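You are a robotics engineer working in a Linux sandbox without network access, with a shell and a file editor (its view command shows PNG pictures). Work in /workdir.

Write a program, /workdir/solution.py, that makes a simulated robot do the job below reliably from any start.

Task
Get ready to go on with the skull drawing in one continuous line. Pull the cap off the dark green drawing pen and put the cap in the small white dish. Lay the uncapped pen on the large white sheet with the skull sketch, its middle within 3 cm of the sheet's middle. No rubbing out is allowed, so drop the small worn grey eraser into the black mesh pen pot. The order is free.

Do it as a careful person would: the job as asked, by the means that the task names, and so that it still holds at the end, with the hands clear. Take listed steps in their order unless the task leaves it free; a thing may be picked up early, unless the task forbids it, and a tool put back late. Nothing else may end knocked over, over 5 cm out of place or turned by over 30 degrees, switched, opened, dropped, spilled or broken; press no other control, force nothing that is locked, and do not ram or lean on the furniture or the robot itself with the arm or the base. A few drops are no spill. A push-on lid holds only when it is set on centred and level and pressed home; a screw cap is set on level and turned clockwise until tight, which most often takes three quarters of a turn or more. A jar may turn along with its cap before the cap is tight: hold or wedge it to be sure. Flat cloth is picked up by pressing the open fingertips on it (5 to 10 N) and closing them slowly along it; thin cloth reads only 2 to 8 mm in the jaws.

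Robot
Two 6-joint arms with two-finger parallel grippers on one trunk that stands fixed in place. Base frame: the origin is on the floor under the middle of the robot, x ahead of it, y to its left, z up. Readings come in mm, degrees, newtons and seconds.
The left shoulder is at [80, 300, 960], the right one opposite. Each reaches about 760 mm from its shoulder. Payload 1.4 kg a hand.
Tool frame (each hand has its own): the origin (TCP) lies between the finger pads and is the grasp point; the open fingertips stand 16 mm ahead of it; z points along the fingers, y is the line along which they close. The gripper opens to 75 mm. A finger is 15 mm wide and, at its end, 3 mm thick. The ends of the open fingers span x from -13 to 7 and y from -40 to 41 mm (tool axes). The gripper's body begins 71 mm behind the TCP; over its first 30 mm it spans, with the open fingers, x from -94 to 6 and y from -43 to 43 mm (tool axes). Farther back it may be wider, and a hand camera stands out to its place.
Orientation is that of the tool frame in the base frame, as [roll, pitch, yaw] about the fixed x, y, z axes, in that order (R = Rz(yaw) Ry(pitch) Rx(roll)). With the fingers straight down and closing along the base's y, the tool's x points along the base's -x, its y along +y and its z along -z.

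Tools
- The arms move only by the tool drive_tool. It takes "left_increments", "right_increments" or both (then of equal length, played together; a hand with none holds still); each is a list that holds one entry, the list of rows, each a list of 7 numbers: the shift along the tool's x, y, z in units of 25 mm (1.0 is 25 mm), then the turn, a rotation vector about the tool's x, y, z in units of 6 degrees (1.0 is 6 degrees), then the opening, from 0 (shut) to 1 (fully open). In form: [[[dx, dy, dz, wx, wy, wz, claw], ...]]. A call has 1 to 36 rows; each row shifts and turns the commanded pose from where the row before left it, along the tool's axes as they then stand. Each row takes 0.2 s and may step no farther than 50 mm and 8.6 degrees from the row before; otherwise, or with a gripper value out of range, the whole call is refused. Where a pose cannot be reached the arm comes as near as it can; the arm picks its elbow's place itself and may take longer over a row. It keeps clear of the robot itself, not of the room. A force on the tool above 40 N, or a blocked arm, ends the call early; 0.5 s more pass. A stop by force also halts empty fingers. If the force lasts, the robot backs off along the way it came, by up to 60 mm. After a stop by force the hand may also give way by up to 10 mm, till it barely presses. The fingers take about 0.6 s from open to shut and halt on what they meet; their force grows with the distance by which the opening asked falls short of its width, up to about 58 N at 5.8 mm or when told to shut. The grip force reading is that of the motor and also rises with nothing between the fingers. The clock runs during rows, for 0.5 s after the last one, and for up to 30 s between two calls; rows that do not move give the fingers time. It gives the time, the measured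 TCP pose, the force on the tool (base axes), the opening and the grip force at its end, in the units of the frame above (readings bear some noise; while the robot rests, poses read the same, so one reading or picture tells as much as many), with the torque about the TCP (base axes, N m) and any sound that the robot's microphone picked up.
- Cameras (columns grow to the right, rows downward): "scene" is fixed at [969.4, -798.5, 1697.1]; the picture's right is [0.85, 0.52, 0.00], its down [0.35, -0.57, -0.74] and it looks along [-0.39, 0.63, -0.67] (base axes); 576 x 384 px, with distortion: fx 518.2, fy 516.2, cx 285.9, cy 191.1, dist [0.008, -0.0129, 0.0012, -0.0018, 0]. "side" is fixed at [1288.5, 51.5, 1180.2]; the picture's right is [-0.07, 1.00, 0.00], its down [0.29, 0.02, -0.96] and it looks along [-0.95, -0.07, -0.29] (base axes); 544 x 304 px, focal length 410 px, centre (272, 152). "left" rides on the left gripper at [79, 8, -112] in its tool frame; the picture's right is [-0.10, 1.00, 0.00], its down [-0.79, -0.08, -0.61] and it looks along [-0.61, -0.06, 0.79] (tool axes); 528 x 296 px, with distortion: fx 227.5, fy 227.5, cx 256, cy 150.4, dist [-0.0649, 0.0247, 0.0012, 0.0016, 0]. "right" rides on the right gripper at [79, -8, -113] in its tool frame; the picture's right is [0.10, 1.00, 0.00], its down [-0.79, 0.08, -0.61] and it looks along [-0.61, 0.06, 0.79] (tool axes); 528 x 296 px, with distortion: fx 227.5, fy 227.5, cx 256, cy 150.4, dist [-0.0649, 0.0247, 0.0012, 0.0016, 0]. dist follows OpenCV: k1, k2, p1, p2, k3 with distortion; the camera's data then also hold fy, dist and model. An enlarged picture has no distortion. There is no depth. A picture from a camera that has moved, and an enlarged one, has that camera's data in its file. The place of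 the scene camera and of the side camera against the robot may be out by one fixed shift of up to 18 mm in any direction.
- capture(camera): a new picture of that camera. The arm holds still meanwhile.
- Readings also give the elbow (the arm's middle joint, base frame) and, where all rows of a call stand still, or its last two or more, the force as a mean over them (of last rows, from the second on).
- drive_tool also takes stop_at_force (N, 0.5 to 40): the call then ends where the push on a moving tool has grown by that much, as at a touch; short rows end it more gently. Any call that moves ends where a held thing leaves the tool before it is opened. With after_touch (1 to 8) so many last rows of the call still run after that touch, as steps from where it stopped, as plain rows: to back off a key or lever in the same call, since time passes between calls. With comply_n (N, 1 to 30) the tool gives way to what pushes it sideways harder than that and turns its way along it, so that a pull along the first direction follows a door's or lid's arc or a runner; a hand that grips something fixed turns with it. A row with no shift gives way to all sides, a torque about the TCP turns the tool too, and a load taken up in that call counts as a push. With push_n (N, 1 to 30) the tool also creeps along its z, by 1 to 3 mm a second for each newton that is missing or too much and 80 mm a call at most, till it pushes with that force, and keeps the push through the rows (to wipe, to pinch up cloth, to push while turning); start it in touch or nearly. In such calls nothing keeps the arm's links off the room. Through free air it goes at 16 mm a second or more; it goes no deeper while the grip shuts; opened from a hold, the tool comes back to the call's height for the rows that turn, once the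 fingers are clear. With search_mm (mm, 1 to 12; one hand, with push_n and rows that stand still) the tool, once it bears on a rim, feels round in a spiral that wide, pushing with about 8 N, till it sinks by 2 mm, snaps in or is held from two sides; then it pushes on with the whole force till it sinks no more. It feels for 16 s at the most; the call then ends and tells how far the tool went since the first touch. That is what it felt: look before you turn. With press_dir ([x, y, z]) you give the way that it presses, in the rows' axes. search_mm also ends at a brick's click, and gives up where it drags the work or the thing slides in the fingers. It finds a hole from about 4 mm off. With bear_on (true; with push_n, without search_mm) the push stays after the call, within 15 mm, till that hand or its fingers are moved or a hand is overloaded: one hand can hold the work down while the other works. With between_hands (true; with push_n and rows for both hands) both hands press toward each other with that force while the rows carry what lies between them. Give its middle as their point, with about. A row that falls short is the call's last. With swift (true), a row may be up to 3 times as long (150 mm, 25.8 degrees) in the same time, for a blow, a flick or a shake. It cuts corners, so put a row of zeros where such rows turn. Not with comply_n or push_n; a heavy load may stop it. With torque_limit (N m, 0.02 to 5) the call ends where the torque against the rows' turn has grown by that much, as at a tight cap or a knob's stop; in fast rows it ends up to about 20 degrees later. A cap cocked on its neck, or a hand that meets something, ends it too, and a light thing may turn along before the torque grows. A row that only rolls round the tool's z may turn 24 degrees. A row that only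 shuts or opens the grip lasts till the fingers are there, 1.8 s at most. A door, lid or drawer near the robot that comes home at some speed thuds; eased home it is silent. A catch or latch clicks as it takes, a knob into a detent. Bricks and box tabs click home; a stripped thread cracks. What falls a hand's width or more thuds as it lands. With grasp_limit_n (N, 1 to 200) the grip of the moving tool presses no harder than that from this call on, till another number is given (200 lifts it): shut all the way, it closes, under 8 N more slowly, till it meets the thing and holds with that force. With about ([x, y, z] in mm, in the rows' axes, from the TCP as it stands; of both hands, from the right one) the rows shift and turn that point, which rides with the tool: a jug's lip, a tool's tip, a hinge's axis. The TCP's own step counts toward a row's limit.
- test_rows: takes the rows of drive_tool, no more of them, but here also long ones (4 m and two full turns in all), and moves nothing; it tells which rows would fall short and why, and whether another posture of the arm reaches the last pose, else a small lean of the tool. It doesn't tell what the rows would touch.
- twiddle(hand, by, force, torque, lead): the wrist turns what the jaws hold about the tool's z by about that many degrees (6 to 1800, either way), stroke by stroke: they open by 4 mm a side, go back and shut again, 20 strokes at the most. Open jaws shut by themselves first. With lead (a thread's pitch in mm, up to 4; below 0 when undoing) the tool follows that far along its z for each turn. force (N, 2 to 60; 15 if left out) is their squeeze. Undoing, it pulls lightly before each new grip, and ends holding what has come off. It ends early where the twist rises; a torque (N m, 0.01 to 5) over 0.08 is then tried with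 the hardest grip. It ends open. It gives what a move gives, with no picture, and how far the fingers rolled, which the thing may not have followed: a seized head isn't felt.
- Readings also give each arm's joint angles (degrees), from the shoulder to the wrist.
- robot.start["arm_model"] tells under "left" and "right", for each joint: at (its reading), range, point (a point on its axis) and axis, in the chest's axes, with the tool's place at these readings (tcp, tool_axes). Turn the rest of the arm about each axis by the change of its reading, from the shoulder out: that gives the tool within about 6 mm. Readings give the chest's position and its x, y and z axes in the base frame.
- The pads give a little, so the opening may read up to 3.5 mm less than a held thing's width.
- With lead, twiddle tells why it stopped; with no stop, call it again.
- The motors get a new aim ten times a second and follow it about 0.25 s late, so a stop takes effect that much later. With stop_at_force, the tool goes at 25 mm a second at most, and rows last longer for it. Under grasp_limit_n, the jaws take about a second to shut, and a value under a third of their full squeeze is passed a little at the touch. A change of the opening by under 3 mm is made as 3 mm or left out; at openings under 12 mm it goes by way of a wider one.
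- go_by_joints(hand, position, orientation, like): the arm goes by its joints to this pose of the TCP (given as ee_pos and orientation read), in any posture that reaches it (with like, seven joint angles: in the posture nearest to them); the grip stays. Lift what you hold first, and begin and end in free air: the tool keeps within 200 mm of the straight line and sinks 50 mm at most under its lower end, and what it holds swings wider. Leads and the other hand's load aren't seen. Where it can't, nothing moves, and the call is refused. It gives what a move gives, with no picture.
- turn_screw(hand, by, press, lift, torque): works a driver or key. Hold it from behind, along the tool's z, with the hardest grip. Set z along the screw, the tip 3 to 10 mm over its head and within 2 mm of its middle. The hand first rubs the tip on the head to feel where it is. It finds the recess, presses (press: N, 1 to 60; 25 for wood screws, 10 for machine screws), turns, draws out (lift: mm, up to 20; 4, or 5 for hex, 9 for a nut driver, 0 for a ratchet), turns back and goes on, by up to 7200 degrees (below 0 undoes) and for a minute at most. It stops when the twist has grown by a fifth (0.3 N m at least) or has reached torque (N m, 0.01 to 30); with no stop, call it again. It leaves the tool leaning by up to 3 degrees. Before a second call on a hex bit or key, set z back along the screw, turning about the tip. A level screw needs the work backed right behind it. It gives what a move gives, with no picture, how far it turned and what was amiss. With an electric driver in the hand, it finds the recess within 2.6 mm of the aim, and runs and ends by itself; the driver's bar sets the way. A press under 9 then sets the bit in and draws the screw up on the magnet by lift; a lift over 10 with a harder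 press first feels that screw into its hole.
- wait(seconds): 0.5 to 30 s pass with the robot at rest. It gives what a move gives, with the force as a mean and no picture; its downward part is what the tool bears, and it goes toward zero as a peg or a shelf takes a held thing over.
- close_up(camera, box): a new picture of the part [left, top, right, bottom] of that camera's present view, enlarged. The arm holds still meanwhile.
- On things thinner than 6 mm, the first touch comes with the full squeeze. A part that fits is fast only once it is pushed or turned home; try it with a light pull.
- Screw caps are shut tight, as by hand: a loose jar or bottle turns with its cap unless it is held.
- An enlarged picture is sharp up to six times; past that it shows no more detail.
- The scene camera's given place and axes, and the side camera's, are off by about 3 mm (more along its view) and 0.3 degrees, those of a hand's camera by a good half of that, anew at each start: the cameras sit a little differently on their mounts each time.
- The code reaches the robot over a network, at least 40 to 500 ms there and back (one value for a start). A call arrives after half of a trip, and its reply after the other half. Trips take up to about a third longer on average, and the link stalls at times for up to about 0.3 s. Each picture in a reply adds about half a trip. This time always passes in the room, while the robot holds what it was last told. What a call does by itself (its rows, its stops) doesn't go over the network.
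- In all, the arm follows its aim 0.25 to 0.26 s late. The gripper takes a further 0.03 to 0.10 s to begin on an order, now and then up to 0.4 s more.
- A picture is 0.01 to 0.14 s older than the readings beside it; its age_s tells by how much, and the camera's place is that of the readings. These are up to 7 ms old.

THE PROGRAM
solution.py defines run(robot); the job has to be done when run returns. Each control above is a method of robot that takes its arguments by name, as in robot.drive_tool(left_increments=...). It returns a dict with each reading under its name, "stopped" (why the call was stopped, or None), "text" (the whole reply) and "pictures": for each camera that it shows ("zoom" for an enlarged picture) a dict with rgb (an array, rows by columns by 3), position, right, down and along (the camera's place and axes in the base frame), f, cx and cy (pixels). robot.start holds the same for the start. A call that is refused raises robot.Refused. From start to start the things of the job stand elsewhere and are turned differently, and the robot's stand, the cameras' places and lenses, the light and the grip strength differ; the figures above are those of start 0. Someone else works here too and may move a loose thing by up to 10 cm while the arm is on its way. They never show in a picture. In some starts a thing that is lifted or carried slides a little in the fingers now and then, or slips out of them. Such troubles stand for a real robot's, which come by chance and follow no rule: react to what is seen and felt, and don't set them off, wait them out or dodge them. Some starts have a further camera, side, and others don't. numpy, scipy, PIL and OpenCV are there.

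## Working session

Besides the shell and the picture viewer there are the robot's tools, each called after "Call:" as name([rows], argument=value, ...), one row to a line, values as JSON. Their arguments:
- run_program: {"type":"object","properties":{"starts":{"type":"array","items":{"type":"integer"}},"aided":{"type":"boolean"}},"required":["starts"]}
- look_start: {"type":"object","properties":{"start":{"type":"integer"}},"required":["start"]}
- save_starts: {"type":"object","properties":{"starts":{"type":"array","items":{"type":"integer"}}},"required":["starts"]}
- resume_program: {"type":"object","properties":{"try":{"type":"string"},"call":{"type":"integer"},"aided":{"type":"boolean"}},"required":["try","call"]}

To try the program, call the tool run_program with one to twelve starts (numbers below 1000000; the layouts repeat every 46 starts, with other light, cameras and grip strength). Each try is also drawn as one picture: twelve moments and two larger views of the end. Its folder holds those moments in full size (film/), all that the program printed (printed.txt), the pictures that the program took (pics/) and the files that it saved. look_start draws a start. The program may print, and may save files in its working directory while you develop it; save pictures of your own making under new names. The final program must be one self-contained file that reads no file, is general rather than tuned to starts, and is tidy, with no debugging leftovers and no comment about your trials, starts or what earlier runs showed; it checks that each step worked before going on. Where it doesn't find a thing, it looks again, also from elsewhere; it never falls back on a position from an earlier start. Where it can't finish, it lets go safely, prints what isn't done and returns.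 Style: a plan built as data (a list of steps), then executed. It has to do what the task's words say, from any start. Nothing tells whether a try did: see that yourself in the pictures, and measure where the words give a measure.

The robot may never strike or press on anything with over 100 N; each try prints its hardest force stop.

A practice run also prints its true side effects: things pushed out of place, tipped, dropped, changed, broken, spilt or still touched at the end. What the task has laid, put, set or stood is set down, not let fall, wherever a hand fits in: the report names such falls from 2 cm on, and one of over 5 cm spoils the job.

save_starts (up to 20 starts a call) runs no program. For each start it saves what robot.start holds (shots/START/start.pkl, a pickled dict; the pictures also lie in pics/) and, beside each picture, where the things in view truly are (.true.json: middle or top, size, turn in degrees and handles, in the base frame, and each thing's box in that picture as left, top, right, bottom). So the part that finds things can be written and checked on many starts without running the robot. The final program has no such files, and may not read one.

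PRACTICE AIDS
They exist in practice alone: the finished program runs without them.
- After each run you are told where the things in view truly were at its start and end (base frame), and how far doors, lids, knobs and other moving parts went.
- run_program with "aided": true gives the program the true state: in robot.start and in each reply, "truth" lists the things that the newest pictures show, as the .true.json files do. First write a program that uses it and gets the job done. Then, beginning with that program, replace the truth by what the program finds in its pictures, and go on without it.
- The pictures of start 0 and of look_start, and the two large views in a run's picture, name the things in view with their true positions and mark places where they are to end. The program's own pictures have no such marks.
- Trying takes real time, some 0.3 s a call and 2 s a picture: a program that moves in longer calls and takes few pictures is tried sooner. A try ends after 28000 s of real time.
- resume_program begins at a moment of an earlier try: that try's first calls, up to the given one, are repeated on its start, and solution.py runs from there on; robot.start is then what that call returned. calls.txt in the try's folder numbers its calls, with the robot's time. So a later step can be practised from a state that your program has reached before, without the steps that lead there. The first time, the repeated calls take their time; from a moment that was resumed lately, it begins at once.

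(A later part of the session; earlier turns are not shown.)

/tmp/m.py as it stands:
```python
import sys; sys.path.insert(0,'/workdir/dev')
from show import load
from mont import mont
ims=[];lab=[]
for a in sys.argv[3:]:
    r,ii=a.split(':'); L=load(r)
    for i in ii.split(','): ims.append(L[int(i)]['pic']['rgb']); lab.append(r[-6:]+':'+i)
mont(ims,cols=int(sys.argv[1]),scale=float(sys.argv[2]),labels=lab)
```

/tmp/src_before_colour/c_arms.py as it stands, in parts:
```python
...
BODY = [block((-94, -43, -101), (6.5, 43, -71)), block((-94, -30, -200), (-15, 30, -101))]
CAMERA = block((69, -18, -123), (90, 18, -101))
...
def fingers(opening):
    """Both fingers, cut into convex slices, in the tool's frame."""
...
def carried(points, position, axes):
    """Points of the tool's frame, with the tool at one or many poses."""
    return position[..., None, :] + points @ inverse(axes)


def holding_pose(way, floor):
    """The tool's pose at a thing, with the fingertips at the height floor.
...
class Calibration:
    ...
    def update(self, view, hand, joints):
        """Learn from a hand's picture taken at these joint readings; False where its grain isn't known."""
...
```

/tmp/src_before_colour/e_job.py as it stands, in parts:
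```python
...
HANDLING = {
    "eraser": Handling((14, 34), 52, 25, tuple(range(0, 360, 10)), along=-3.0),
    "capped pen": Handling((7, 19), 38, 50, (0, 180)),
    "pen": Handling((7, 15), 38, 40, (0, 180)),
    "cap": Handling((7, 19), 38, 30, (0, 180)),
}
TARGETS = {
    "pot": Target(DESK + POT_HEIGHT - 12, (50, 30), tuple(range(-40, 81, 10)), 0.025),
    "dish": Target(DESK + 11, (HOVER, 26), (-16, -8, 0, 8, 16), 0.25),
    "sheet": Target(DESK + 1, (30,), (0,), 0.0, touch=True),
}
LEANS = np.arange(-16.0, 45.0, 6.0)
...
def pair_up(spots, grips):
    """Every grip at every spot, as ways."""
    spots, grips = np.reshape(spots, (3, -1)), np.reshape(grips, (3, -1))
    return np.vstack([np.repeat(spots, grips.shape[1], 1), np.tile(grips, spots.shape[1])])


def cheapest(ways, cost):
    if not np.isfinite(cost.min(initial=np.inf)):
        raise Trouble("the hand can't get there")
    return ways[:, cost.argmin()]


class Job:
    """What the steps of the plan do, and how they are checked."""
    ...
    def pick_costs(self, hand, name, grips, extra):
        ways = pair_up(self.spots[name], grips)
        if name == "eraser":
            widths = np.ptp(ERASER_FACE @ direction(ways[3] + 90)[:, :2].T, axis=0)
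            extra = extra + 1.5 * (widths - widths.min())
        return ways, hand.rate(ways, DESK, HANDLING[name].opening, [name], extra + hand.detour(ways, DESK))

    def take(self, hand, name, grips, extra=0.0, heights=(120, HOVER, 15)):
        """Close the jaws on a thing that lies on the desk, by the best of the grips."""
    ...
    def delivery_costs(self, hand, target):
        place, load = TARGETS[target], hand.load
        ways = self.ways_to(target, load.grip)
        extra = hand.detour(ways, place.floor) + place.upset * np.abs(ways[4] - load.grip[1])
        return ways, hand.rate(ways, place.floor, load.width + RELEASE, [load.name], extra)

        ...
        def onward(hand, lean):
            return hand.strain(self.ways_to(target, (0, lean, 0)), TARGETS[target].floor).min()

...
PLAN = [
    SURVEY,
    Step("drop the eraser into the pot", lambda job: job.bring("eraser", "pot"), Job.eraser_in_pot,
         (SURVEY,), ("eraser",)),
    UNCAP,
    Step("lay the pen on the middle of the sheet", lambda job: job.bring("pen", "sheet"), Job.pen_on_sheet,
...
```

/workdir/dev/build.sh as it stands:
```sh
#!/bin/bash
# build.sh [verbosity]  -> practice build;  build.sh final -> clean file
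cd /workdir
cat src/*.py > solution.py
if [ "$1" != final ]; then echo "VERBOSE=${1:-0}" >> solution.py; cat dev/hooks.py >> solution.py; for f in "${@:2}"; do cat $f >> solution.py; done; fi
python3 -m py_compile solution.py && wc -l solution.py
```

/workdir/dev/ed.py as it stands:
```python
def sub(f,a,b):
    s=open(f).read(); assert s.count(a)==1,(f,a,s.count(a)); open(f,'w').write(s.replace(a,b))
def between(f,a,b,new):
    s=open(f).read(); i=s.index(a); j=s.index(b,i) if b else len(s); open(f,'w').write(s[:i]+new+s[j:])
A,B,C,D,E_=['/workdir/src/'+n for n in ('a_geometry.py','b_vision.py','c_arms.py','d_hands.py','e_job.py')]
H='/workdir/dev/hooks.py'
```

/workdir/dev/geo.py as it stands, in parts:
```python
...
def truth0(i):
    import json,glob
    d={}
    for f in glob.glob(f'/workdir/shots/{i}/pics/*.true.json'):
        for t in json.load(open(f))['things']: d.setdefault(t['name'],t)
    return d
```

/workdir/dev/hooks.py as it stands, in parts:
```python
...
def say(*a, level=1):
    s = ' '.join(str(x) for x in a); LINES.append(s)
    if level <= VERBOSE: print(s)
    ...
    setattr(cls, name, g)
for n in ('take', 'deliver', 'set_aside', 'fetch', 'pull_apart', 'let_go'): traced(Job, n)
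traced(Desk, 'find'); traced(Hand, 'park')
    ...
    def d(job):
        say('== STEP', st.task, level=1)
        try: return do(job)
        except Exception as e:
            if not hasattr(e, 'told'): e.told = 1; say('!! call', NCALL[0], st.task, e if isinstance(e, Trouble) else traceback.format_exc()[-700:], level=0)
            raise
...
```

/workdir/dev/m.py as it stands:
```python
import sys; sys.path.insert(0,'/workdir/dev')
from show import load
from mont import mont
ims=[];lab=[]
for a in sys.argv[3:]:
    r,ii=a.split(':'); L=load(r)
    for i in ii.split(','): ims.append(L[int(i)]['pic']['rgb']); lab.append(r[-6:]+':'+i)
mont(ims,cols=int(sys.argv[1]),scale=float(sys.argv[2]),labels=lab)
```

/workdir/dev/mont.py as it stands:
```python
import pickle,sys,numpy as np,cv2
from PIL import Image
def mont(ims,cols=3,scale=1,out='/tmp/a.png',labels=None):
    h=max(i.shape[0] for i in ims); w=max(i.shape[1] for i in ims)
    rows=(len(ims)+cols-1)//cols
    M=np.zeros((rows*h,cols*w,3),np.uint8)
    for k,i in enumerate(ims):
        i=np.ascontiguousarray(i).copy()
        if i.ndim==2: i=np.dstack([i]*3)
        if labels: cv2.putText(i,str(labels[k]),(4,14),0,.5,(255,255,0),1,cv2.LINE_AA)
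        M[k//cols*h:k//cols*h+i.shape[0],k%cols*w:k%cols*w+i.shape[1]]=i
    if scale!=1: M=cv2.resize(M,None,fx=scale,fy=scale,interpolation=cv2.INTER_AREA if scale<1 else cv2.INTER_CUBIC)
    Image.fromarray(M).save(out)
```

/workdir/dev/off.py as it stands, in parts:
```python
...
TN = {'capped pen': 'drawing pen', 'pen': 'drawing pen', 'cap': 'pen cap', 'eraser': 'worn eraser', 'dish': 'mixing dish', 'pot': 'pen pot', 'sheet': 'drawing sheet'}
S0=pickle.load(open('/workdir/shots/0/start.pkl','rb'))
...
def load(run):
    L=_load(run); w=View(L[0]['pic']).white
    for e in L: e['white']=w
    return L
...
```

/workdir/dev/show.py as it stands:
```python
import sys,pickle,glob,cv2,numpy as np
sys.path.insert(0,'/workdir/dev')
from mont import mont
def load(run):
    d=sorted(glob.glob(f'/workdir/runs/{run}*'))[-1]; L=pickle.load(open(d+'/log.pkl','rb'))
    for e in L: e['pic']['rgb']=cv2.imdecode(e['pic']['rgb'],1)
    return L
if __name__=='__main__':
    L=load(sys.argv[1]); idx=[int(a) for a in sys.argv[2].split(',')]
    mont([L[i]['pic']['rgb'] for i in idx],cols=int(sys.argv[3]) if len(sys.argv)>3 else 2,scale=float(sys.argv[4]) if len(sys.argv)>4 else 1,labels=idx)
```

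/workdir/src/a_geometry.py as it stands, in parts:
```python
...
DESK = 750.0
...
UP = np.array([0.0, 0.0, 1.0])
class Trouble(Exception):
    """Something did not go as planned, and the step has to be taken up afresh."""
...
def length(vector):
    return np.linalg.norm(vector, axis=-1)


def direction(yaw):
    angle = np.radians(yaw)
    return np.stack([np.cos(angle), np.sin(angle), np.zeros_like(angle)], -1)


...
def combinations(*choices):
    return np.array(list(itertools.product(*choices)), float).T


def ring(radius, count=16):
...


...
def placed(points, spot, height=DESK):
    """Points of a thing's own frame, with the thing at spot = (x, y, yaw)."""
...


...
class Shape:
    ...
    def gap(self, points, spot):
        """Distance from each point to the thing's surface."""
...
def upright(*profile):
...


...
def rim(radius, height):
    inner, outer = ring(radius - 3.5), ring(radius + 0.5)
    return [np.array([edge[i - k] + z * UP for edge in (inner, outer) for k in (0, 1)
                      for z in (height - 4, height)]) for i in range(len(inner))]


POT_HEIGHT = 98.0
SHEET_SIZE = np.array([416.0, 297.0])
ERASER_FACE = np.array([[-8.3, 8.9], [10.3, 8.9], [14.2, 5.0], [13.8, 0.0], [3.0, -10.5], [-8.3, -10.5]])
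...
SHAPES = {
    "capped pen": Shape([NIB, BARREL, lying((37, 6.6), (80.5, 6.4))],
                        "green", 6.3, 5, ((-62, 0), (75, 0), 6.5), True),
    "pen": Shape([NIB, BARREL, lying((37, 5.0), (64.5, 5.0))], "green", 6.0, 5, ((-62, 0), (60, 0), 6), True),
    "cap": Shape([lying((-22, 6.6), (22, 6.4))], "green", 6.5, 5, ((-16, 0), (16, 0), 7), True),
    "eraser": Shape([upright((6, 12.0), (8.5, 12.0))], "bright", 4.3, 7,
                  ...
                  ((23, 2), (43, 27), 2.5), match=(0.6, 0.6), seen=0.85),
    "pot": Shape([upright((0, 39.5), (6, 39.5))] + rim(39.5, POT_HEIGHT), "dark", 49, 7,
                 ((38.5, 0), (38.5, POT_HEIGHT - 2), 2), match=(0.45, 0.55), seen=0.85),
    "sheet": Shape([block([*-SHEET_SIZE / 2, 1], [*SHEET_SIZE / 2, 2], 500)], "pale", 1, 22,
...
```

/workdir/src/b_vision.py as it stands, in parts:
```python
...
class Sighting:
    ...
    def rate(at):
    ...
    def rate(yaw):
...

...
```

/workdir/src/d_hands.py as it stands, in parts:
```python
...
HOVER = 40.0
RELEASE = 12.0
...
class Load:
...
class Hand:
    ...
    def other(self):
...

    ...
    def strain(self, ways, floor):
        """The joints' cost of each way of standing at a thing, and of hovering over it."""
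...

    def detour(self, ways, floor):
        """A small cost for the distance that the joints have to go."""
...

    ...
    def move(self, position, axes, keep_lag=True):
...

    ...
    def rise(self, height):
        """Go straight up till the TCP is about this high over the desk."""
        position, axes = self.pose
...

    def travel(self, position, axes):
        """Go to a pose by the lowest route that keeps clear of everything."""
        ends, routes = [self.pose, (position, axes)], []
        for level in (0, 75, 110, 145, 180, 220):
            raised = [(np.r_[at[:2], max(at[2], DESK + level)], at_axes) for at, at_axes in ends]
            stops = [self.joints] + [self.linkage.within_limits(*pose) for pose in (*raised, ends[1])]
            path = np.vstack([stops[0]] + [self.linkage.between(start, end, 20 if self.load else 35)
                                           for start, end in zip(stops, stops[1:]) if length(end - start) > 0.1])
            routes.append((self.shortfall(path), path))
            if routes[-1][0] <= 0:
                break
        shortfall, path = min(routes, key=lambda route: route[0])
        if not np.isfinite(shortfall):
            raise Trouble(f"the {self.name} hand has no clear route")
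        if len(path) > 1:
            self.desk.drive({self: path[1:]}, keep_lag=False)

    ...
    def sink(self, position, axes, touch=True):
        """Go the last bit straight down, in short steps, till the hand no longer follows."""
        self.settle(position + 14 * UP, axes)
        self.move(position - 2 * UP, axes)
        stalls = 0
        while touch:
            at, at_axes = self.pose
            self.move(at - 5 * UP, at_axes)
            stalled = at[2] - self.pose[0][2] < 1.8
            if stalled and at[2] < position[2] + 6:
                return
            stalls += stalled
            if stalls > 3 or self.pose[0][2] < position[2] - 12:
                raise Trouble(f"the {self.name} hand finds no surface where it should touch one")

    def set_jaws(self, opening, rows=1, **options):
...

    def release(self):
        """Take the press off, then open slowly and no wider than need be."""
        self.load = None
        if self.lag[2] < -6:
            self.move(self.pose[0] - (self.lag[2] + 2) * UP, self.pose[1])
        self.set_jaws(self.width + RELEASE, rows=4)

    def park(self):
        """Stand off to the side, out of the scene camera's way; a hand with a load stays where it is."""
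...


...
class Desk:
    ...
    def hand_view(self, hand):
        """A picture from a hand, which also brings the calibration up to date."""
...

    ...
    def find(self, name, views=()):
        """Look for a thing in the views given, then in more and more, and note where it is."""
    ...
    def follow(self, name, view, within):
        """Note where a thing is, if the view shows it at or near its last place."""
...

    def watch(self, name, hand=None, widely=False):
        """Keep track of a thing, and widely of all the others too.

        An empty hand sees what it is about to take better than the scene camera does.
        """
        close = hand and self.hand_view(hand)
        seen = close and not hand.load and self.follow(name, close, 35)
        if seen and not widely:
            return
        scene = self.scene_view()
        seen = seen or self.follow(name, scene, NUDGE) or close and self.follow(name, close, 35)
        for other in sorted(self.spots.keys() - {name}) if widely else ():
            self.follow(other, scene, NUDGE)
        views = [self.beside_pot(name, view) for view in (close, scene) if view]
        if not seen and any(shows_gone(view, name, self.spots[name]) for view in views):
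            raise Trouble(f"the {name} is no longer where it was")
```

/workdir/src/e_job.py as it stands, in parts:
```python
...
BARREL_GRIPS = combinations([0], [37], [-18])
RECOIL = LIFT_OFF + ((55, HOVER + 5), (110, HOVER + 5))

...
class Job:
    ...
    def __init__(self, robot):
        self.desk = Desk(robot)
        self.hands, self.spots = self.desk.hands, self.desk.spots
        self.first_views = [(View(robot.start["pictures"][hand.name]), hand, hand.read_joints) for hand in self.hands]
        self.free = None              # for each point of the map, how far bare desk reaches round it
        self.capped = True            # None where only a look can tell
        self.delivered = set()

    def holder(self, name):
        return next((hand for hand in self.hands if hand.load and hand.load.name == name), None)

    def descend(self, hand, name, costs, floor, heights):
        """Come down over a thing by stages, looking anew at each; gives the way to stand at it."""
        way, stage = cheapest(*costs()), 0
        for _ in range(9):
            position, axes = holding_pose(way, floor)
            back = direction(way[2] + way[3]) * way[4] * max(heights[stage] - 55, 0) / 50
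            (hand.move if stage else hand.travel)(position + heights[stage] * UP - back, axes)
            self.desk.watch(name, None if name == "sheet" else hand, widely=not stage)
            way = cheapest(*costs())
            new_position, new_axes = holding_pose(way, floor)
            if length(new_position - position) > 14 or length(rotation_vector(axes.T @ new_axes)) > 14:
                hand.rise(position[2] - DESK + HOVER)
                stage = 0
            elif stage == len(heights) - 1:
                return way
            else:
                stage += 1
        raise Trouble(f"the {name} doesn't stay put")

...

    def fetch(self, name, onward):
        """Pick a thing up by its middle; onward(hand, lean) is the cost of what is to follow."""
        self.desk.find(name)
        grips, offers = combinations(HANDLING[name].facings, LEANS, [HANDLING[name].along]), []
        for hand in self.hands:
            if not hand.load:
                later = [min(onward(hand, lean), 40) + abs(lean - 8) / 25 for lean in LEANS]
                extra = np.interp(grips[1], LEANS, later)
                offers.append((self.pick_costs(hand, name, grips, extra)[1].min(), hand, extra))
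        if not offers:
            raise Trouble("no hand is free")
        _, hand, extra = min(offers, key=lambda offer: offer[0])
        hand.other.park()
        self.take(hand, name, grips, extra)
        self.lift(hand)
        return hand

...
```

View /workdir/runs/021_start65/film.png

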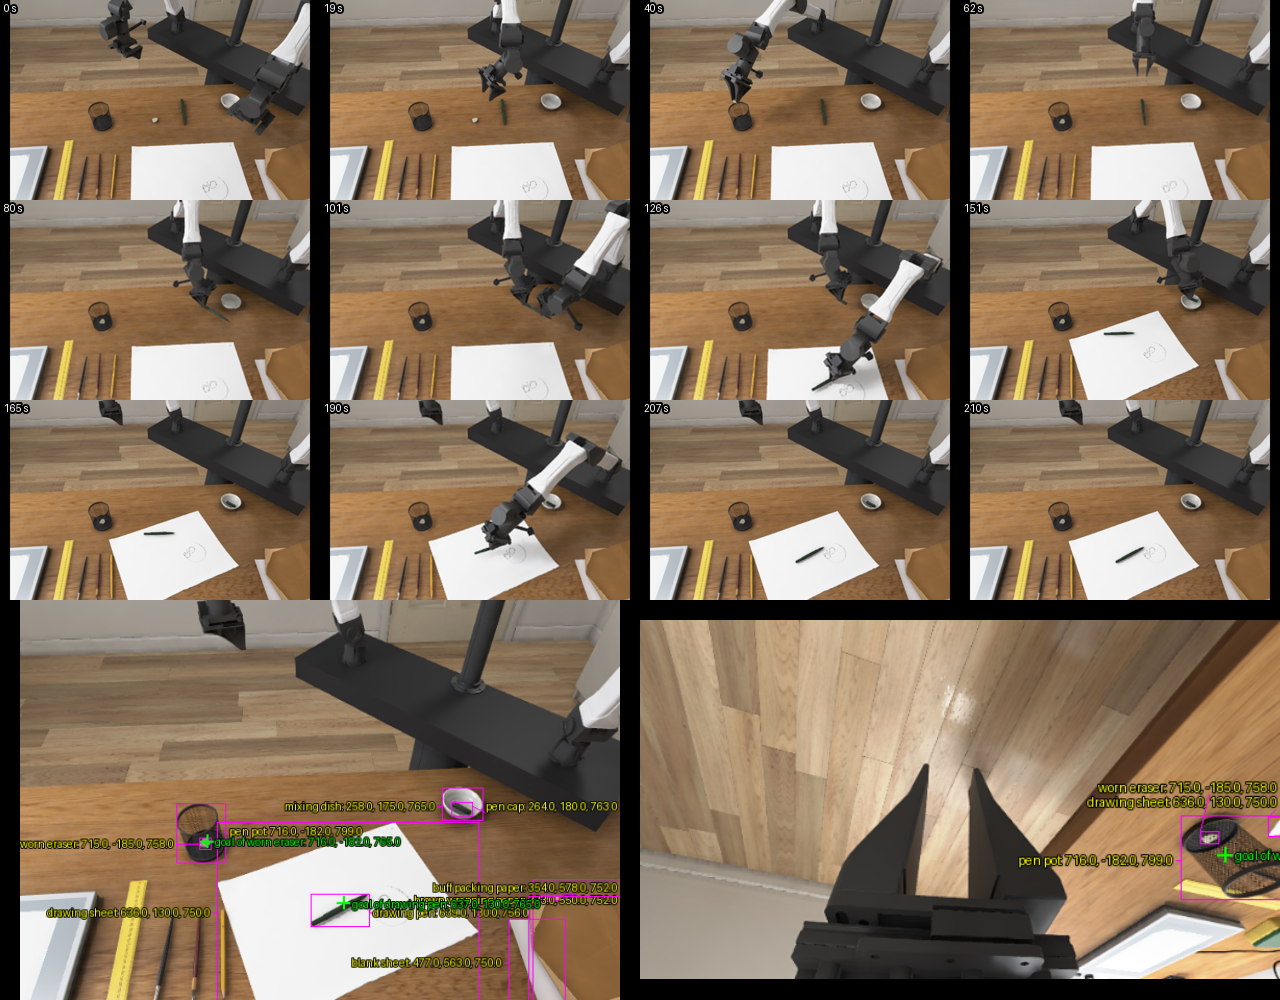

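```bash
cd /workdir && cat > /tmp/e5.py <<'EOF'
exec(open('/workdir/dev/ed.py').read())
sub(D,"if stalled and at[2] < position[2] + 6:","if stalled and at[2] < position[2] + 6 + 5 * stalls:")
sub(D,"if stalls > 3 or self","if stalls > 2 or self")
sub(D,"        ends, routes = [self.pose, (position, axes)], []\n","        self.rise(HOVER)\n        ends, routes = [self.pose, (position, axes)], []\n")
EOF
python3 /tmp/e5.py; cat > dev/t10.py <<'EOF'
exec(open('/workdir/dev/off.py').read())
job=Job(types.SimpleNamespace(start=S0)); d=job.desk
for h in d.hands: print(h.name,h.linkage.limits.T, h.linkage.points, h.linkage.tcp)
d.spots.update(pot=np.array([527,-53,0.]),eraser=np.array([595,-89,0.]))
g=combinations(range(0,360,10),np.arange(-28,70,6),[0]); ways=pair_up(d.spots['eraser'],g)
for h in d.hands:
    st=h.strain(ways,DESK); ok=np.isfinite(st); P,A=holding_pose(ways[:,ok],DESK)
    for op in (52,38):
        room=np.min([h.room(P+up*UP,A,op,['eraser',h.other.name])[0] for up in (0,6,20,40)],0)
        o=np.argsort(-room)[:6]; print(h.name,op,ok.sum(),[(ways[3:5,ok][:,k],round(room[k],1),round(st[ok][k],1)) for k in o])
    print('leans ok by heading',{int(f):(ways[4][ok&(ways[3]==f)].min(),ways[4][ok&(ways[3]==f)].max()) for f in range(0,360,20) if (ok&(ways[3]==f)).any()})
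EOF
OMP_NUM_THREADS=1 python3 dev/t10.py | sed 's/np.float64//g; s/array//g'
```

```text
left [[-148.    -88.     31.77  -88.      2.   -118.  ]
 [ 173.    118.    175.     88.    178.    118.  ]] [[  60.2  300.   919.1]
 [  80.2  299.9  960. ]
 [ 198.7  299.5 1195.9]
 [ 441.2  298.6 1126.4]
 [ 480.8  298.5 1052.4]
 [ 441.3  298.9 1017.1]] [397.6 300.3 886. ]
right [[-148.    -88.     31.78  -88.      2.   -118.  ]
 [ 173.    118.    175.     88.    178.    118.  ]] [[  60.2 -300.   919.1]
 [  80.2 -300.1  960. ]
 [ 198.9 -300.6 1195.8]
 [ 441.1 -301.6 1125.4]
 [ 481.1 -301.8 1051.7]
 [ 441.9 -301.8 1016.1]] [ 399.  -302.7  884.7]
left 52 36 [(([330.,  44.]), (-0.9), (5.8)), (([330.,  56.]), (-1.3), (0.0)), (([ 0., 56.]), (-1.5), (3.4)), (([340.,  50.]), (-1.6), (1.6)), (([320.,  62.]), (-1.6), (0.0)), (([330.,  50.]), (-1.7), (0.9))]
left 38 36 [(([330.,  44.]), (-0.9), (5.8)), (([330.,  56.]), (-1.3), (0.0)), (([330.,  68.]), (-1.4), (0.0)), (([280.,  62.]), (-1.5), (4.4)), (([320.,  56.]), (-1.5), (0.0)), (([280.,  68.]), (-1.5), (1.7))]
leans ok by heading {0: ((56.0), (68.0)), 280: ((62.0), (68.0)), 300: ((50.0), (68.0)), 320: ((44.0), (68.0)), 340: ((50.0), (68.0))}
right 52 98 [(([90., 68.]), (8.1), (7.0)), (([90., 62.]), (7.8), (7.2)), (([80., 68.]), (6.6), (0.9)), (([80., 62.]), (4.9), (0.2)), (([70., 68.]), (2.7), (0.1)), (([330.,  32.]), (-0.6), (6.3))]
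right 38 98 [(([90., 68.]), (13.8), (7.0)), (([90., 62.]), (13.6), (7.2)), (([80., 68.]), (13.0), (0.9)), (([80., 62.]), (9.0), (0.2)), (([70., 68.]), (7.5), (0.1)), (([80., 56.]), (3.8), (0.2))]
leans ok by heading {0: ((26.0), (68.0)), 20: ((26.0), (68.0)), 40: ((26.0), (68.0)), 60: ((32.0), (68.0)), 80: ((38.0), (68.0)), 140: ((-28.0), (-28.0)), 320: ((44.0), (68.0)), 340: ((32.0), (68.0))}
```

```bash
cd /workdir && OMP_NUM_THREADS=1 python3 dev/m.py 3 1 021_start62:9,10,11,12,13,14
```

```text
(no output)
```

View /tmp/a.png

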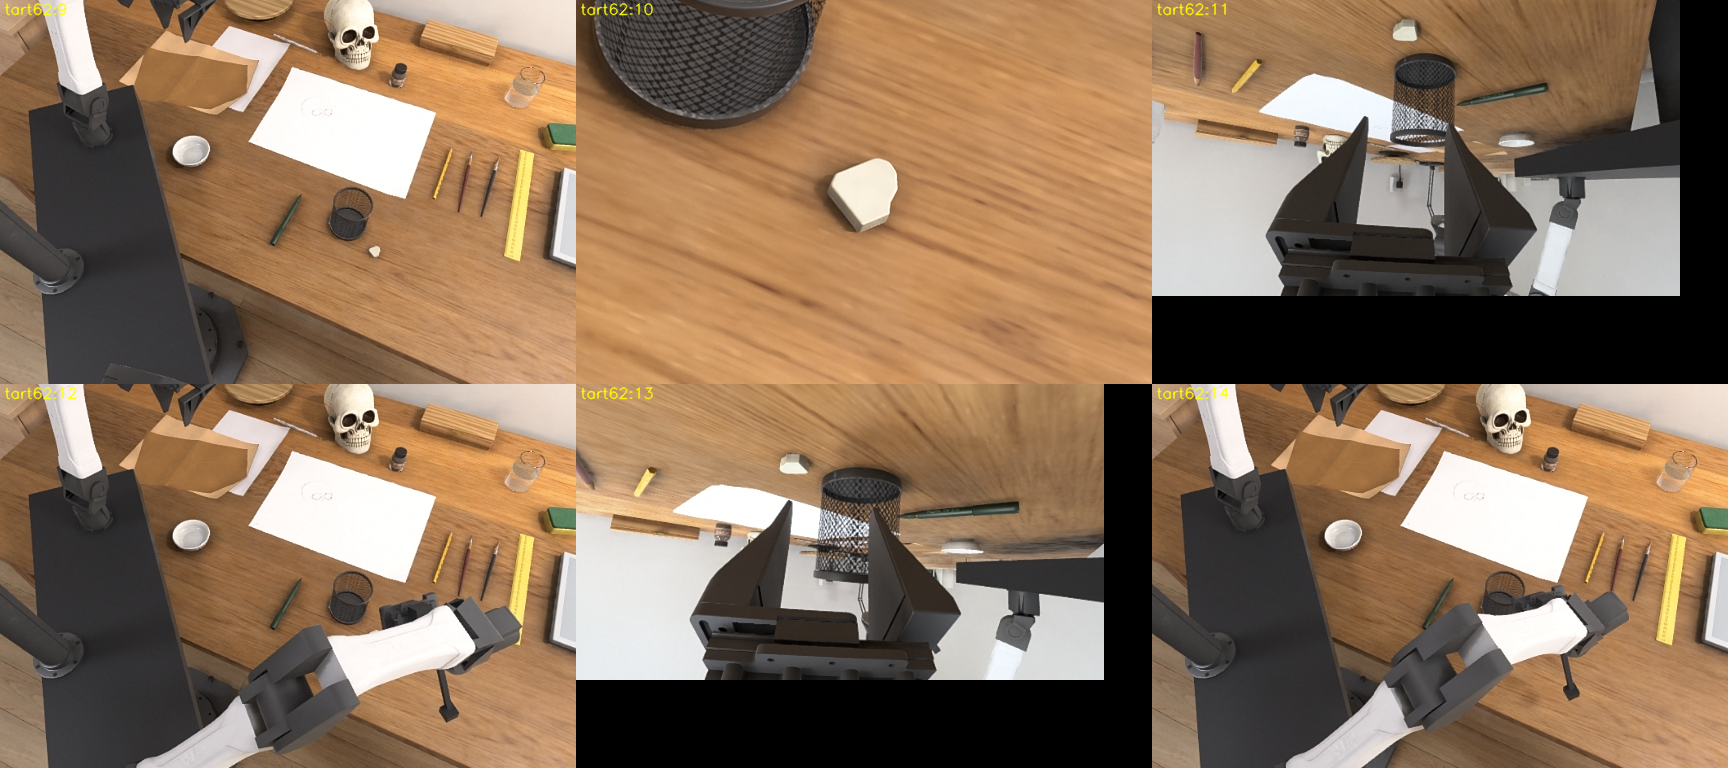

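```bash
cd /workdir && cat > dev/t11.py <<'EOF'
exec(open('/workdir/dev/off.py').read())
job=Job(types.SimpleNamespace(start=S0)); d=job.desk
g=combinations(range(0,360,10),LEANS,[0])
def best(er,pots,op=52):
    ways=pair_up(er,g); out=np.full(len(pots),-99.)
    for h in d.hands:
        ok=np.isfinite(h.strain(ways,DESK))
        if not ok.any(): continue
        P,A=holding_pose(ways[:,ok],DESK); pts=carried(np.vstack([np.unique(np.vstack(fingers(op)),axis=0),*BODY,CAMERA]),P,A)
        for k,p in enumerate(pots):
            out[k]=max(out[k],np.min([SHAPES['pot'].gap(pts+up*UP,p).min(-1) for up in (0,6,20,40)],0).max())
    return out
for pot in ([527,-53],[600,-9],[617,-101],[675,-228],[510,-200]):
    pot=np.r_[pot,0.]; print('pot',pot, ' angles',list(range(0,360,30)))
    for r in (62,77,95,115):
        row=[]
        for a in range(0,360,30):
            er=pot+r*direction(a); b=best(er,[pot])[0]
            s='%3.0f'%min(b,99)
            if -99<b<8:
                c=[pot+o for o in ring(36,12) if length(pot+o-er)>r]; s+='>%-2.0f'%min(99,best(er,c).max())
            else: s+='   '
            row.append(s)
        print(' r%3d'%r,*row,flush=True)
EOF
OMP_NUM_THREADS=1 timeout 550 python3 dev/t11.py
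```

```text
pot [527. -53.   0.]  angles [0, 30, 60, 90, 120, 150, 180, 210, 240, 270, 300, 330]
 r 62  -1>3   -1>7    2>33  15     13     20     13     13     13     20      6>39  -1>12
 r 77  -1>13  -1>19  12     29     26     34     26     26     26     34     20     -1>20
 r 95  -0>29   3>37  18     43     43     43     43     43     43     43     36      5>38
 r115   4>40  21     36     61     61     61     61     61     61     61     48     21   
pot [600.  -9.   0.]  angles [0, 30, 60, 90, 120, 150, 180, 210, 240, 270, 300, 330]
 r 62 -99     -2>-0  -2>12   8     13     13     13     13     13      8     -2>12  -2>3 
 r 77 -99     -1>7   -1>24  21     26     26     26     26     26     21     -1>24  -1>12
 r 95 -99    -99      6>40  38     43     43     43     43     43     38      6>40 -99   
 r115 -99    -99     22     56     61     61     61     61     61     56     22    -99   
pot [ 617. -101.    0.]  angles [0, 30, 60, 90, 120, 150, 180, 210, 240, 270, 300, 330]
 r 62  -1>1   -1>1   -1>1   -1>27  13     15     13     13     13      5>38  -1>12  -1>3 
 r 77  -2>-1 -99     -1>7   12     26     29     26     26     26     16     -1>24  -1>12
 r 95 -99    -99    -99     26     43     43     43     43     43     33      5>38  -1>23
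 r115 -99    -99    -99     43     61     61     61     61     61     52     22    -99   
pot [ 675. -228.    0.]  angles [0, 30, 60, 90, 120, 150, 180, 210, 240, 270, 300, 330]
 r 62 -99    -99     -2>-0  -2>7    5>38  13     13     13     13     -2>20  -2>5  -99   
 r 77 -99    -99    -99     -1>20  16     26     26     26     26     -1>30  -1>16 -99   
 r 95 -99    -99    -99      5>38  33     43     43     43     43     11     -1>29 -99   
 r115 -99    -99    -99     21     52     61     61     61     61     29    -99    -99   
pot [ 510. -200.    0.]  angles [0, 30, 60, 90, 120, 150, 180, 210, 240, 270, 300, 330]
 r 62  -0>12  -0>12   4>32  20     20     15     13     13     16     20     20      4>32
 r 77  -1>17  -1>21   8     29     34     29     26     26     29     34     25      8   
 r 95   0>34   0>34  16     43     43     43     43     43     43     43     36     16   
 r115  13     13     34     61     61     61     61     61     61     61     48     26   
```

```bash
cd /workdir && cat > dev/t12.py <<'EOF'
import sys,glob,pickle,numpy as np,os
np.set_printoptions(suppress=True,precision=0)
seen=set(); n=0
for f in sorted(glob.glob('/workdir/runs/*/log.pkl')):
    st=f.split('/')[-2].split('start')[1]
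    try: L=pickle.load(open(f,'rb'))
    except Exception: continue
    if not L or not L[0].get('truth') or len(L)<25: continue
    first={}; last={}; msgs=[]
    for i,e in enumerate(L):
        for t in e.get('truth') or []:
            nm=t['name']; c=np.array(t['centre'])
            if nm not in('worn eraser','mixing dish','pen pot','drawing pen','drawing sheet'): continue
            w=max(e['read']['left_gripper_force'],e['read']['right_gripper_force']) if 'read' in e else 0
            if nm in last and last[nm] is not None and np.linalg.norm(c-last[nm])>15 and abs(c[2]-first[nm][2])<2:
                pot=last.get('pen pot')
                msgs.append((nm,i,last[nm][:2],c[:2],round(np.linalg.norm(c-last[nm])),None if pot is None else round(np.linalg.norm((c-pot)[:2])))); last[nm]=None; continue
            first.setdefault(nm,c)
            if abs(c[2]-first[nm][2])>3: last[nm]=None
            elif last.get(nm,0) is not None: last[nm]=c
    if st not in seen: n+=1
    seen.add(st)
    for m in msgs:
        if m[0]!='drawing pen' or m[1]<32: print(f.split('/')[-2],*m)
print(n)
EOF
python3 dev/t12.py
```

```text
010_start1 worn eraser 13 [508. -81.] [461. -45.] 59 199
011_start1 worn eraser 13 [508. -81.] [568. -74.] 60 118
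011_start4 drawing pen 27 [411.  12.] [428. -11.] 29 122
011_start8 mixing dish 42 [383. 109.] [348. 158.] 60 507
012_start11 worn eraser 13 [585. -35.] [527. -18.] 60 157
012_start16 worn eraser 20 [ 553. -134.] [ 549. -197.] 63 146
013_start2 worn eraser 13 [416. -84.] [ 462. -124.] 61 226
014_start53 worn eraser 13 [ 530. -234.] [ 466. -240.] 64 186
015_start60 drawing sheet 188 [603. 245.] [618. 249.] 16 350
015_start63 worn eraser 13 [ 505. -205.] [ 478. -239.] 43 215
021_start60 worn eraser 28 [546.  -6.] [497.  33.] 63 180
021_start62 worn eraser 13 [ 553. -134.] [593. -91.] 59 76
021_start65 drawing sheet 34 [674. 245.] [638. 131.] 120 323
41
```

```bash
cd /workdir && cat > /tmp/e6.py <<'EOF'
exec(open('/workdir/dev/ed.py').read())
sub(A,"((38.5, 0), (38.5, POT_HEIGHT - 2), 2)","((POT_RADIUS, 0), (POT_RADIUS, POT_HEIGHT - 6), 6)")
sub(A,"POT_HEIGHT = 98.0\n","POT_RADIUS, POT_HEIGHT = 38.5, 98.0\n")
sub(A,"[upright((0, 39.5), (6, 39.5))] + rim(39.5, POT_HEIGHT)","[upright((0, 39.5), (6, 39.5))] + rim(POT_RADIUS, POT_HEIGHT)")
sub(A,"inner, outer = ring(radius - 3.5), ring(radius + 0.5)","inner, outer = ring(radius - 2.5), ring(radius + 1.5)")
sub(D,'''        An empty hand sees what it is about to take better than the scene camera does.
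''','''        A hand sees a small thing that it is about to take better than the scene camera does.
''')
sub(D,"seen = close and not hand.load and self.follow(name, close, 35)","seen = close and SHAPES[name].middle < 10 and self.follow(name, close, 35)")
sub(E_,"RECOIL = ","RIM_GRIPS = combinations([-90, 90], LEANS, [POT_RADIUS])\nPOT_SHIFT = 35.0          # how far from its place the pot may be set\nRECOIL = ")
sub(E_,"        self.delivered = set()\n","        self.delivered = set()\n        self.pot_home = None          # where the pot stood, once it has had to be moved\n")
sub(E_,'''    def fetch(self, name, onward):
        """Pick a thing up by its middle; onward(hand, lean) is the cost of what is to follow."""
        self.desk.find(name)
        grips, offers = combinations(HANDLING[name].facings, LEANS, [HANDLING[name].along]), []
        for hand in self.hands:
            if not hand.load:
                later = [min(onward(hand, lean), 40) + abs(lean - 8) / 25 for lean in LEANS]
                extra = np.interp(grips[1], LEANS, later)
                offers.append((self.pick_costs(hand, name, grips, extra)[1].min(), hand, extra))
        if not offers:
            raise Trouble("no hand is free")
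        _, hand, extra = min(offers, key=lambda offer: offer[0])
        hand.other.park()
        self.take(hand, name, grips, extra)
''','''    def shift_pot(self, goal):
        """Carry the pot a little way by its rim."""
        floor, opening = DESK + POT_HEIGHT - 20, 36

        def costs(hand):
            ways = pair_up(combinations(*self.spots["pot"][:2, None], range(0, 360, 15)), RIM_GRIPS)
            later = hand.strain(np.vstack([np.broadcast_to(goal[:2, None], ways[:2].shape), ways[2:]]), floor)
            return ways, hand.rate(ways, floor, opening, [], later + hand.detour(ways, floor))

        hand = min(self.free_hands(), key=lambda hand: costs(hand)[1].min())
        hand.other.park()
        hand.set_jaws(opening)
        way = self.descend(hand, "pot", lambda: costs(hand), floor, (55, 36))
        hand.sink(*holding_pose(way, floor), touch=False)
        hand.set_jaws(0.0, grasp_limit_n=20)
        (position, axes), shift = hand.pose, np.r_[goal[:2] - way[:2], 0]
        hand.move(position + 18 * UP, axes)
        hand.move(position + 18 * UP + shift, axes)
        hand.sink(position + shift, axes)
        hand.release(opening)
        self.spots["pot"] = goal
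        hand.rise(POT_HEIGHT + HOVER)
        hand.park()
        self.desk.find("pot")

    def make_room(self, name, grips):
        """Where the pot stands in the way of every grasp of a thing, set it a little to the side."""
        def cost(pot):
            actual, self.spots["pot"] = self.spots["pot"], pot
            best = min(self.pick_costs(hand, name, grips, 0.0)[1].min() for hand in self.free_hands())
            self.spots["pot"] = actual
            return best

        def vacant(pot):
            return all(SHAPES[other].gap(placed(ring(POT_RADIUS) + 8 * UP, pot), spot).min() > 12
                       for other, spot in self.spots.items() if other not in ("pot", "sheet"))

        if "pot" in self.spots and not np.isfinite(cost(self.spots["pot"])):
            self.pot_home = self.spots["pot"].copy() if self.pot_home is None else self.pot_home
            goals = np.array([*filter(vacant, self.pot_home + ring(POT_SHIFT, 12))])
            self.shift_pot(cheapest(goals.T, np.array([*map(cost, goals)])))

    def fetch(self, name, onward):
        """Pick a thing up by its middle; onward(hand, lean) is the cost of what is to follow."""
        self.desk.find(name)
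        grips, offers = combinations(HANDLING[name].facings, LEANS, [HANDLING[name].along]), []
        self.make_room(name, grips)
        for hand in self.free_hands():
            later = [min(onward(hand, lean), 40) + abs(lean - 8) / 25 for lean in LEANS]
            extra = np.interp(grips[1], LEANS, later)
            offers.append((self.pick_costs(hand, name, grips, extra)[1].min(), hand, extra))
        _, hand, extra = min(offers, key=lambda offer: offer[0])
        hand.other.park()
        self.take(hand, name, grips, extra)
''')
sub(E_,'''    def descend(self''','''    def free_hands(self):
        if all(hand.load for hand in self.hands):
            raise Trouble("no hand is free")
        return [hand for hand in self.hands if not hand.load]

    def descend(self''')
sub(D,"    def release(self):\n","    def release(self, wider=RELEASE):\n")
sub(D,"self.set_jaws(self.width + RELEASE, rows=4)","self.set_jaws(self.width + wider, rows=4)")
sub(H,"'fetch', 'pull_apart'","'fetch', 'shift_pot', 'pull_apart'")
EOF
python3 /tmp/e6.py && ./dev/build.sh && cat > dev/t13.py <<'EOF'
exec(open('/workdir/dev/off.py').read())
from geo import truth0
import time
for i in range(20):
    job=Job(types.SimpleNamespace(start=S0)); d=job.desk; T=truth0(i)
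    for n,y in (('pot',0),('eraser',0),('dish',0),('capped pen',-138)): d.spots[n]=np.r_[T[TN[n]]['centre'][:2],y]
    g=combinations(HANDLING['eraser'].facings,LEANS,[-3]); h=d.hands[1]; h.other.parts=lambda:[np.array([[0,900,900.]])]
    ways,c=job.pick_costs(h,'eraser',g,0.); w=ways[:,c.argmin()]; er=d.spots.pop('eraser')
    h.load=Load('eraser',w[3:],22); ways,c2=job.delivery_costs(h,'pot'); w2=ways[:,c2.argmin()]
    P,A=holding_pose(w2,TARGETS['pot'].floor)
    print(i,d.spots['pot'][:2],er[:2],'pick %.1f'%c.min(),w[3:5],'deliver %.1f'%c2.min(),np.isfinite(c2).sum(),w2[4],'room %.1f'%h.room(P,A,34,['eraser'])[0])
EOF
OMP_NUM_THREADS=1 timeout 500 python3 dev/t13.py
```

```text
1585 solution.py
0 [ 707. -190.] [ 601. -166.] pick 0.7 [ 0. 32.] deliver 7.7 27 52.0 room 4.0
1 [ 600. -188.] [508. -81.] pick 0.7 [ 0. 26.] deliver 5.4 61 36.0 room 6.5
2 [ 688. -128.] [416. -84.] pick 0.6 [0. 2.] deliver 8.2 29 52.0 room 4.0
3 [510. -78.] [ 545. -215.] pick 0.5 [ 0. 20.] deliver 4.8 106 20.0 room 8.2
4 [512. -99.] [ 473. -228.] pick 0.4 [0. 8.] deliver 5.0 110 18.0 room 8.2
5 [ 657. -170.] [474. -40.] pick 0.8 [ 0. 14.] deliver 6.3 31 44.0 room 5.2
6 [ 630. -170.] [ 360. -128.] pick 0.5 [ 0. -4.] deliver 6.5 44 36.0 room 6.5
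7 [ 596. -107.] [ 530. -234.] pick 0.5 [ 0. 14.] deliver 5.7 46 34.0 room 6.8
8 [ 675. -228.] [ 649. -129.] pick 4.4 [ 0. 44.] deliver 5.7 30 44.0 room 5.2
9 [600.  -9.] [486.  -9.] pick 0.9 [ 0. 26.] deliver 6.3 35 46.0 room 4.9
10 [ 610. -167.] [563.  43.] pick 1.6 [ 0. 44.] deliver 5.4 49 34.0 room 6.8
11 [ 609. -152.] [585. -35.] pick 0.9 [ 0. 38.] deliver 5.2 56 38.0 room 6.2
12 [ 672. -190.] [444. -41.] pick 0.7 [ 0. 14.] deliver 6.6 28 44.0 room 5.2
13 [ 640. -121.] [ 509. -256.] pick 0.4 [0. 8.] deliver 7.1 40 48.0 room 4.6
14 [ 617. -101.] [546.  -6.] pick 0.9 [ 0. 38.] deliver 5.5 46 38.0 room 6.2
15 [ 554. -148.] [ 601. -312.] pick 0.6 [ 0. 26.] deliver 4.8 87 26.0 room 8.0
16 [527. -53.] [ 553. -134.] pick 6.1 [90. 44.] deliver 6.6 69 34.0 room 5.9
17 [583. -51.] [ 505. -205.] pick 0.5 [ 0. 14.] deliver 6.2 45 34.0 room 6.8
18 [ 672. -188.] [503.   2.] pick 0.9 [ 0. 26.] deliver 6.3 29 46.0 room 4.9
19 [ 716. -182.] [558. -25.] pick 0.9 [ 0. 38.] deliver 8.4 19 58.0 room 2.1
```

```bash
cd /workdir && cat > /tmp/e7.py <<'EOF'
exec(open('/workdir/dev/ed.py').read())
sub(A,"((POT_RADIUS, 0), (POT_RADIUS, POT_HEIGHT - 6), 6)","((POT_RADIUS + 2, 0), (POT_RADIUS + 2, POT_HEIGHT - 4), 4)")
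EOF
python3 /tmp/e7.py && ./dev/build.sh && OMP_NUM_THREADS=1 timeout 500 python3 dev/t13.py | awk 'NR==1||NR==3||NR==9||NR==17||NR==20'
cat > dev/crowd.py <<'EOF'

# ============ practice: first lay the eraser close to the pot, to try the way out of that
_bring = Job.bring; CROWD = []
def bring(self, name, target):
    if name == 'eraser' and not CROWD:
        CROWD.append(1)
        rng = np.random.default_rng(int(abs(self.desk.camera.position[0]) * 10))
        pot = self.spots['pot']; hand = self.fetch('eraser', lambda *_: 0.)
        load = hand.load; best = None
        spots = np.array([np.r_[(pot + r * direction(a))[:2], y] for r in (64, 72, 80, 88) for a in range(-100, 101, 10) for y in range(0, 360, 10)]).T
        ways = np.vstack([pair_up(spots, load.grip)]); keep = self.spots.pop('pot')
        ok = np.isfinite(hand.strain(ways, DESK + 0)); self.spots['pot'] = keep
        grips = combinations(HANDLING[name].facings, LEANS, [-3])
        for k in rng.permutation(np.flatnonzero(ok))[:4000]:
            way = ways[:, k].copy()
            for h in (0, 12, 24, 36):
                P, A = holding_pose(way, DESK + h)
                if hand.room(P, A, load.width + 6, ['eraser'])[0] > 1: break
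            else: continue
            self.spots['eraser'] = way[:3]; hand.load = None
            c = min(self.pick_costs(x, 'eraser', grips, 0.)[1].min() for x in self.hands); hand.load = load; del self.spots['eraser']
            if not np.isfinite(c): best = P, A, way, h; break
        say('!! crowding', best and (best[2], best[3]), 'pot', pot, level=0)
        if best:
            P, A = best[:2]
            hand.travel(P + 110 * UP, A); self.desk.hand_view(hand); hand.move(P + 40 * UP, A); self.desk.hand_view(hand)
            hand.sink(P, A, not best[3]); hand.release(6); hand.rise(160); hand.park()
    return _bring(self, name, target)
Job.bring = bring
PLAN[2:5] = []
EOF
./dev/build.sh 0 dev/crowd.py
```

```text
1585 solution.py
0 [ 707. -190.] [ 601. -166.] pick 0.7 [ 0. 32.] deliver 6.1 27 52.0 room 5.2
2 [ 688. -128.] [416. -84.] pick 0.6 [0. 2.] deliver 6.6 29 52.0 room 5.2
8 [ 675. -228.] [ 649. -129.] pick 4.4 [ 0. 44.] deliver 4.4 42 44.0 room 8.0
16 [527. -53.] [ 553. -134.] pick 6.1 [90. 44.] deliver 4.4 84 34.0 room 8.2
19 [ 716. -182.] [558. -25.] pick 0.9 [ 0. 38.] deliver 6.9 19 58.0 room 3.1
1615 solution.py
```

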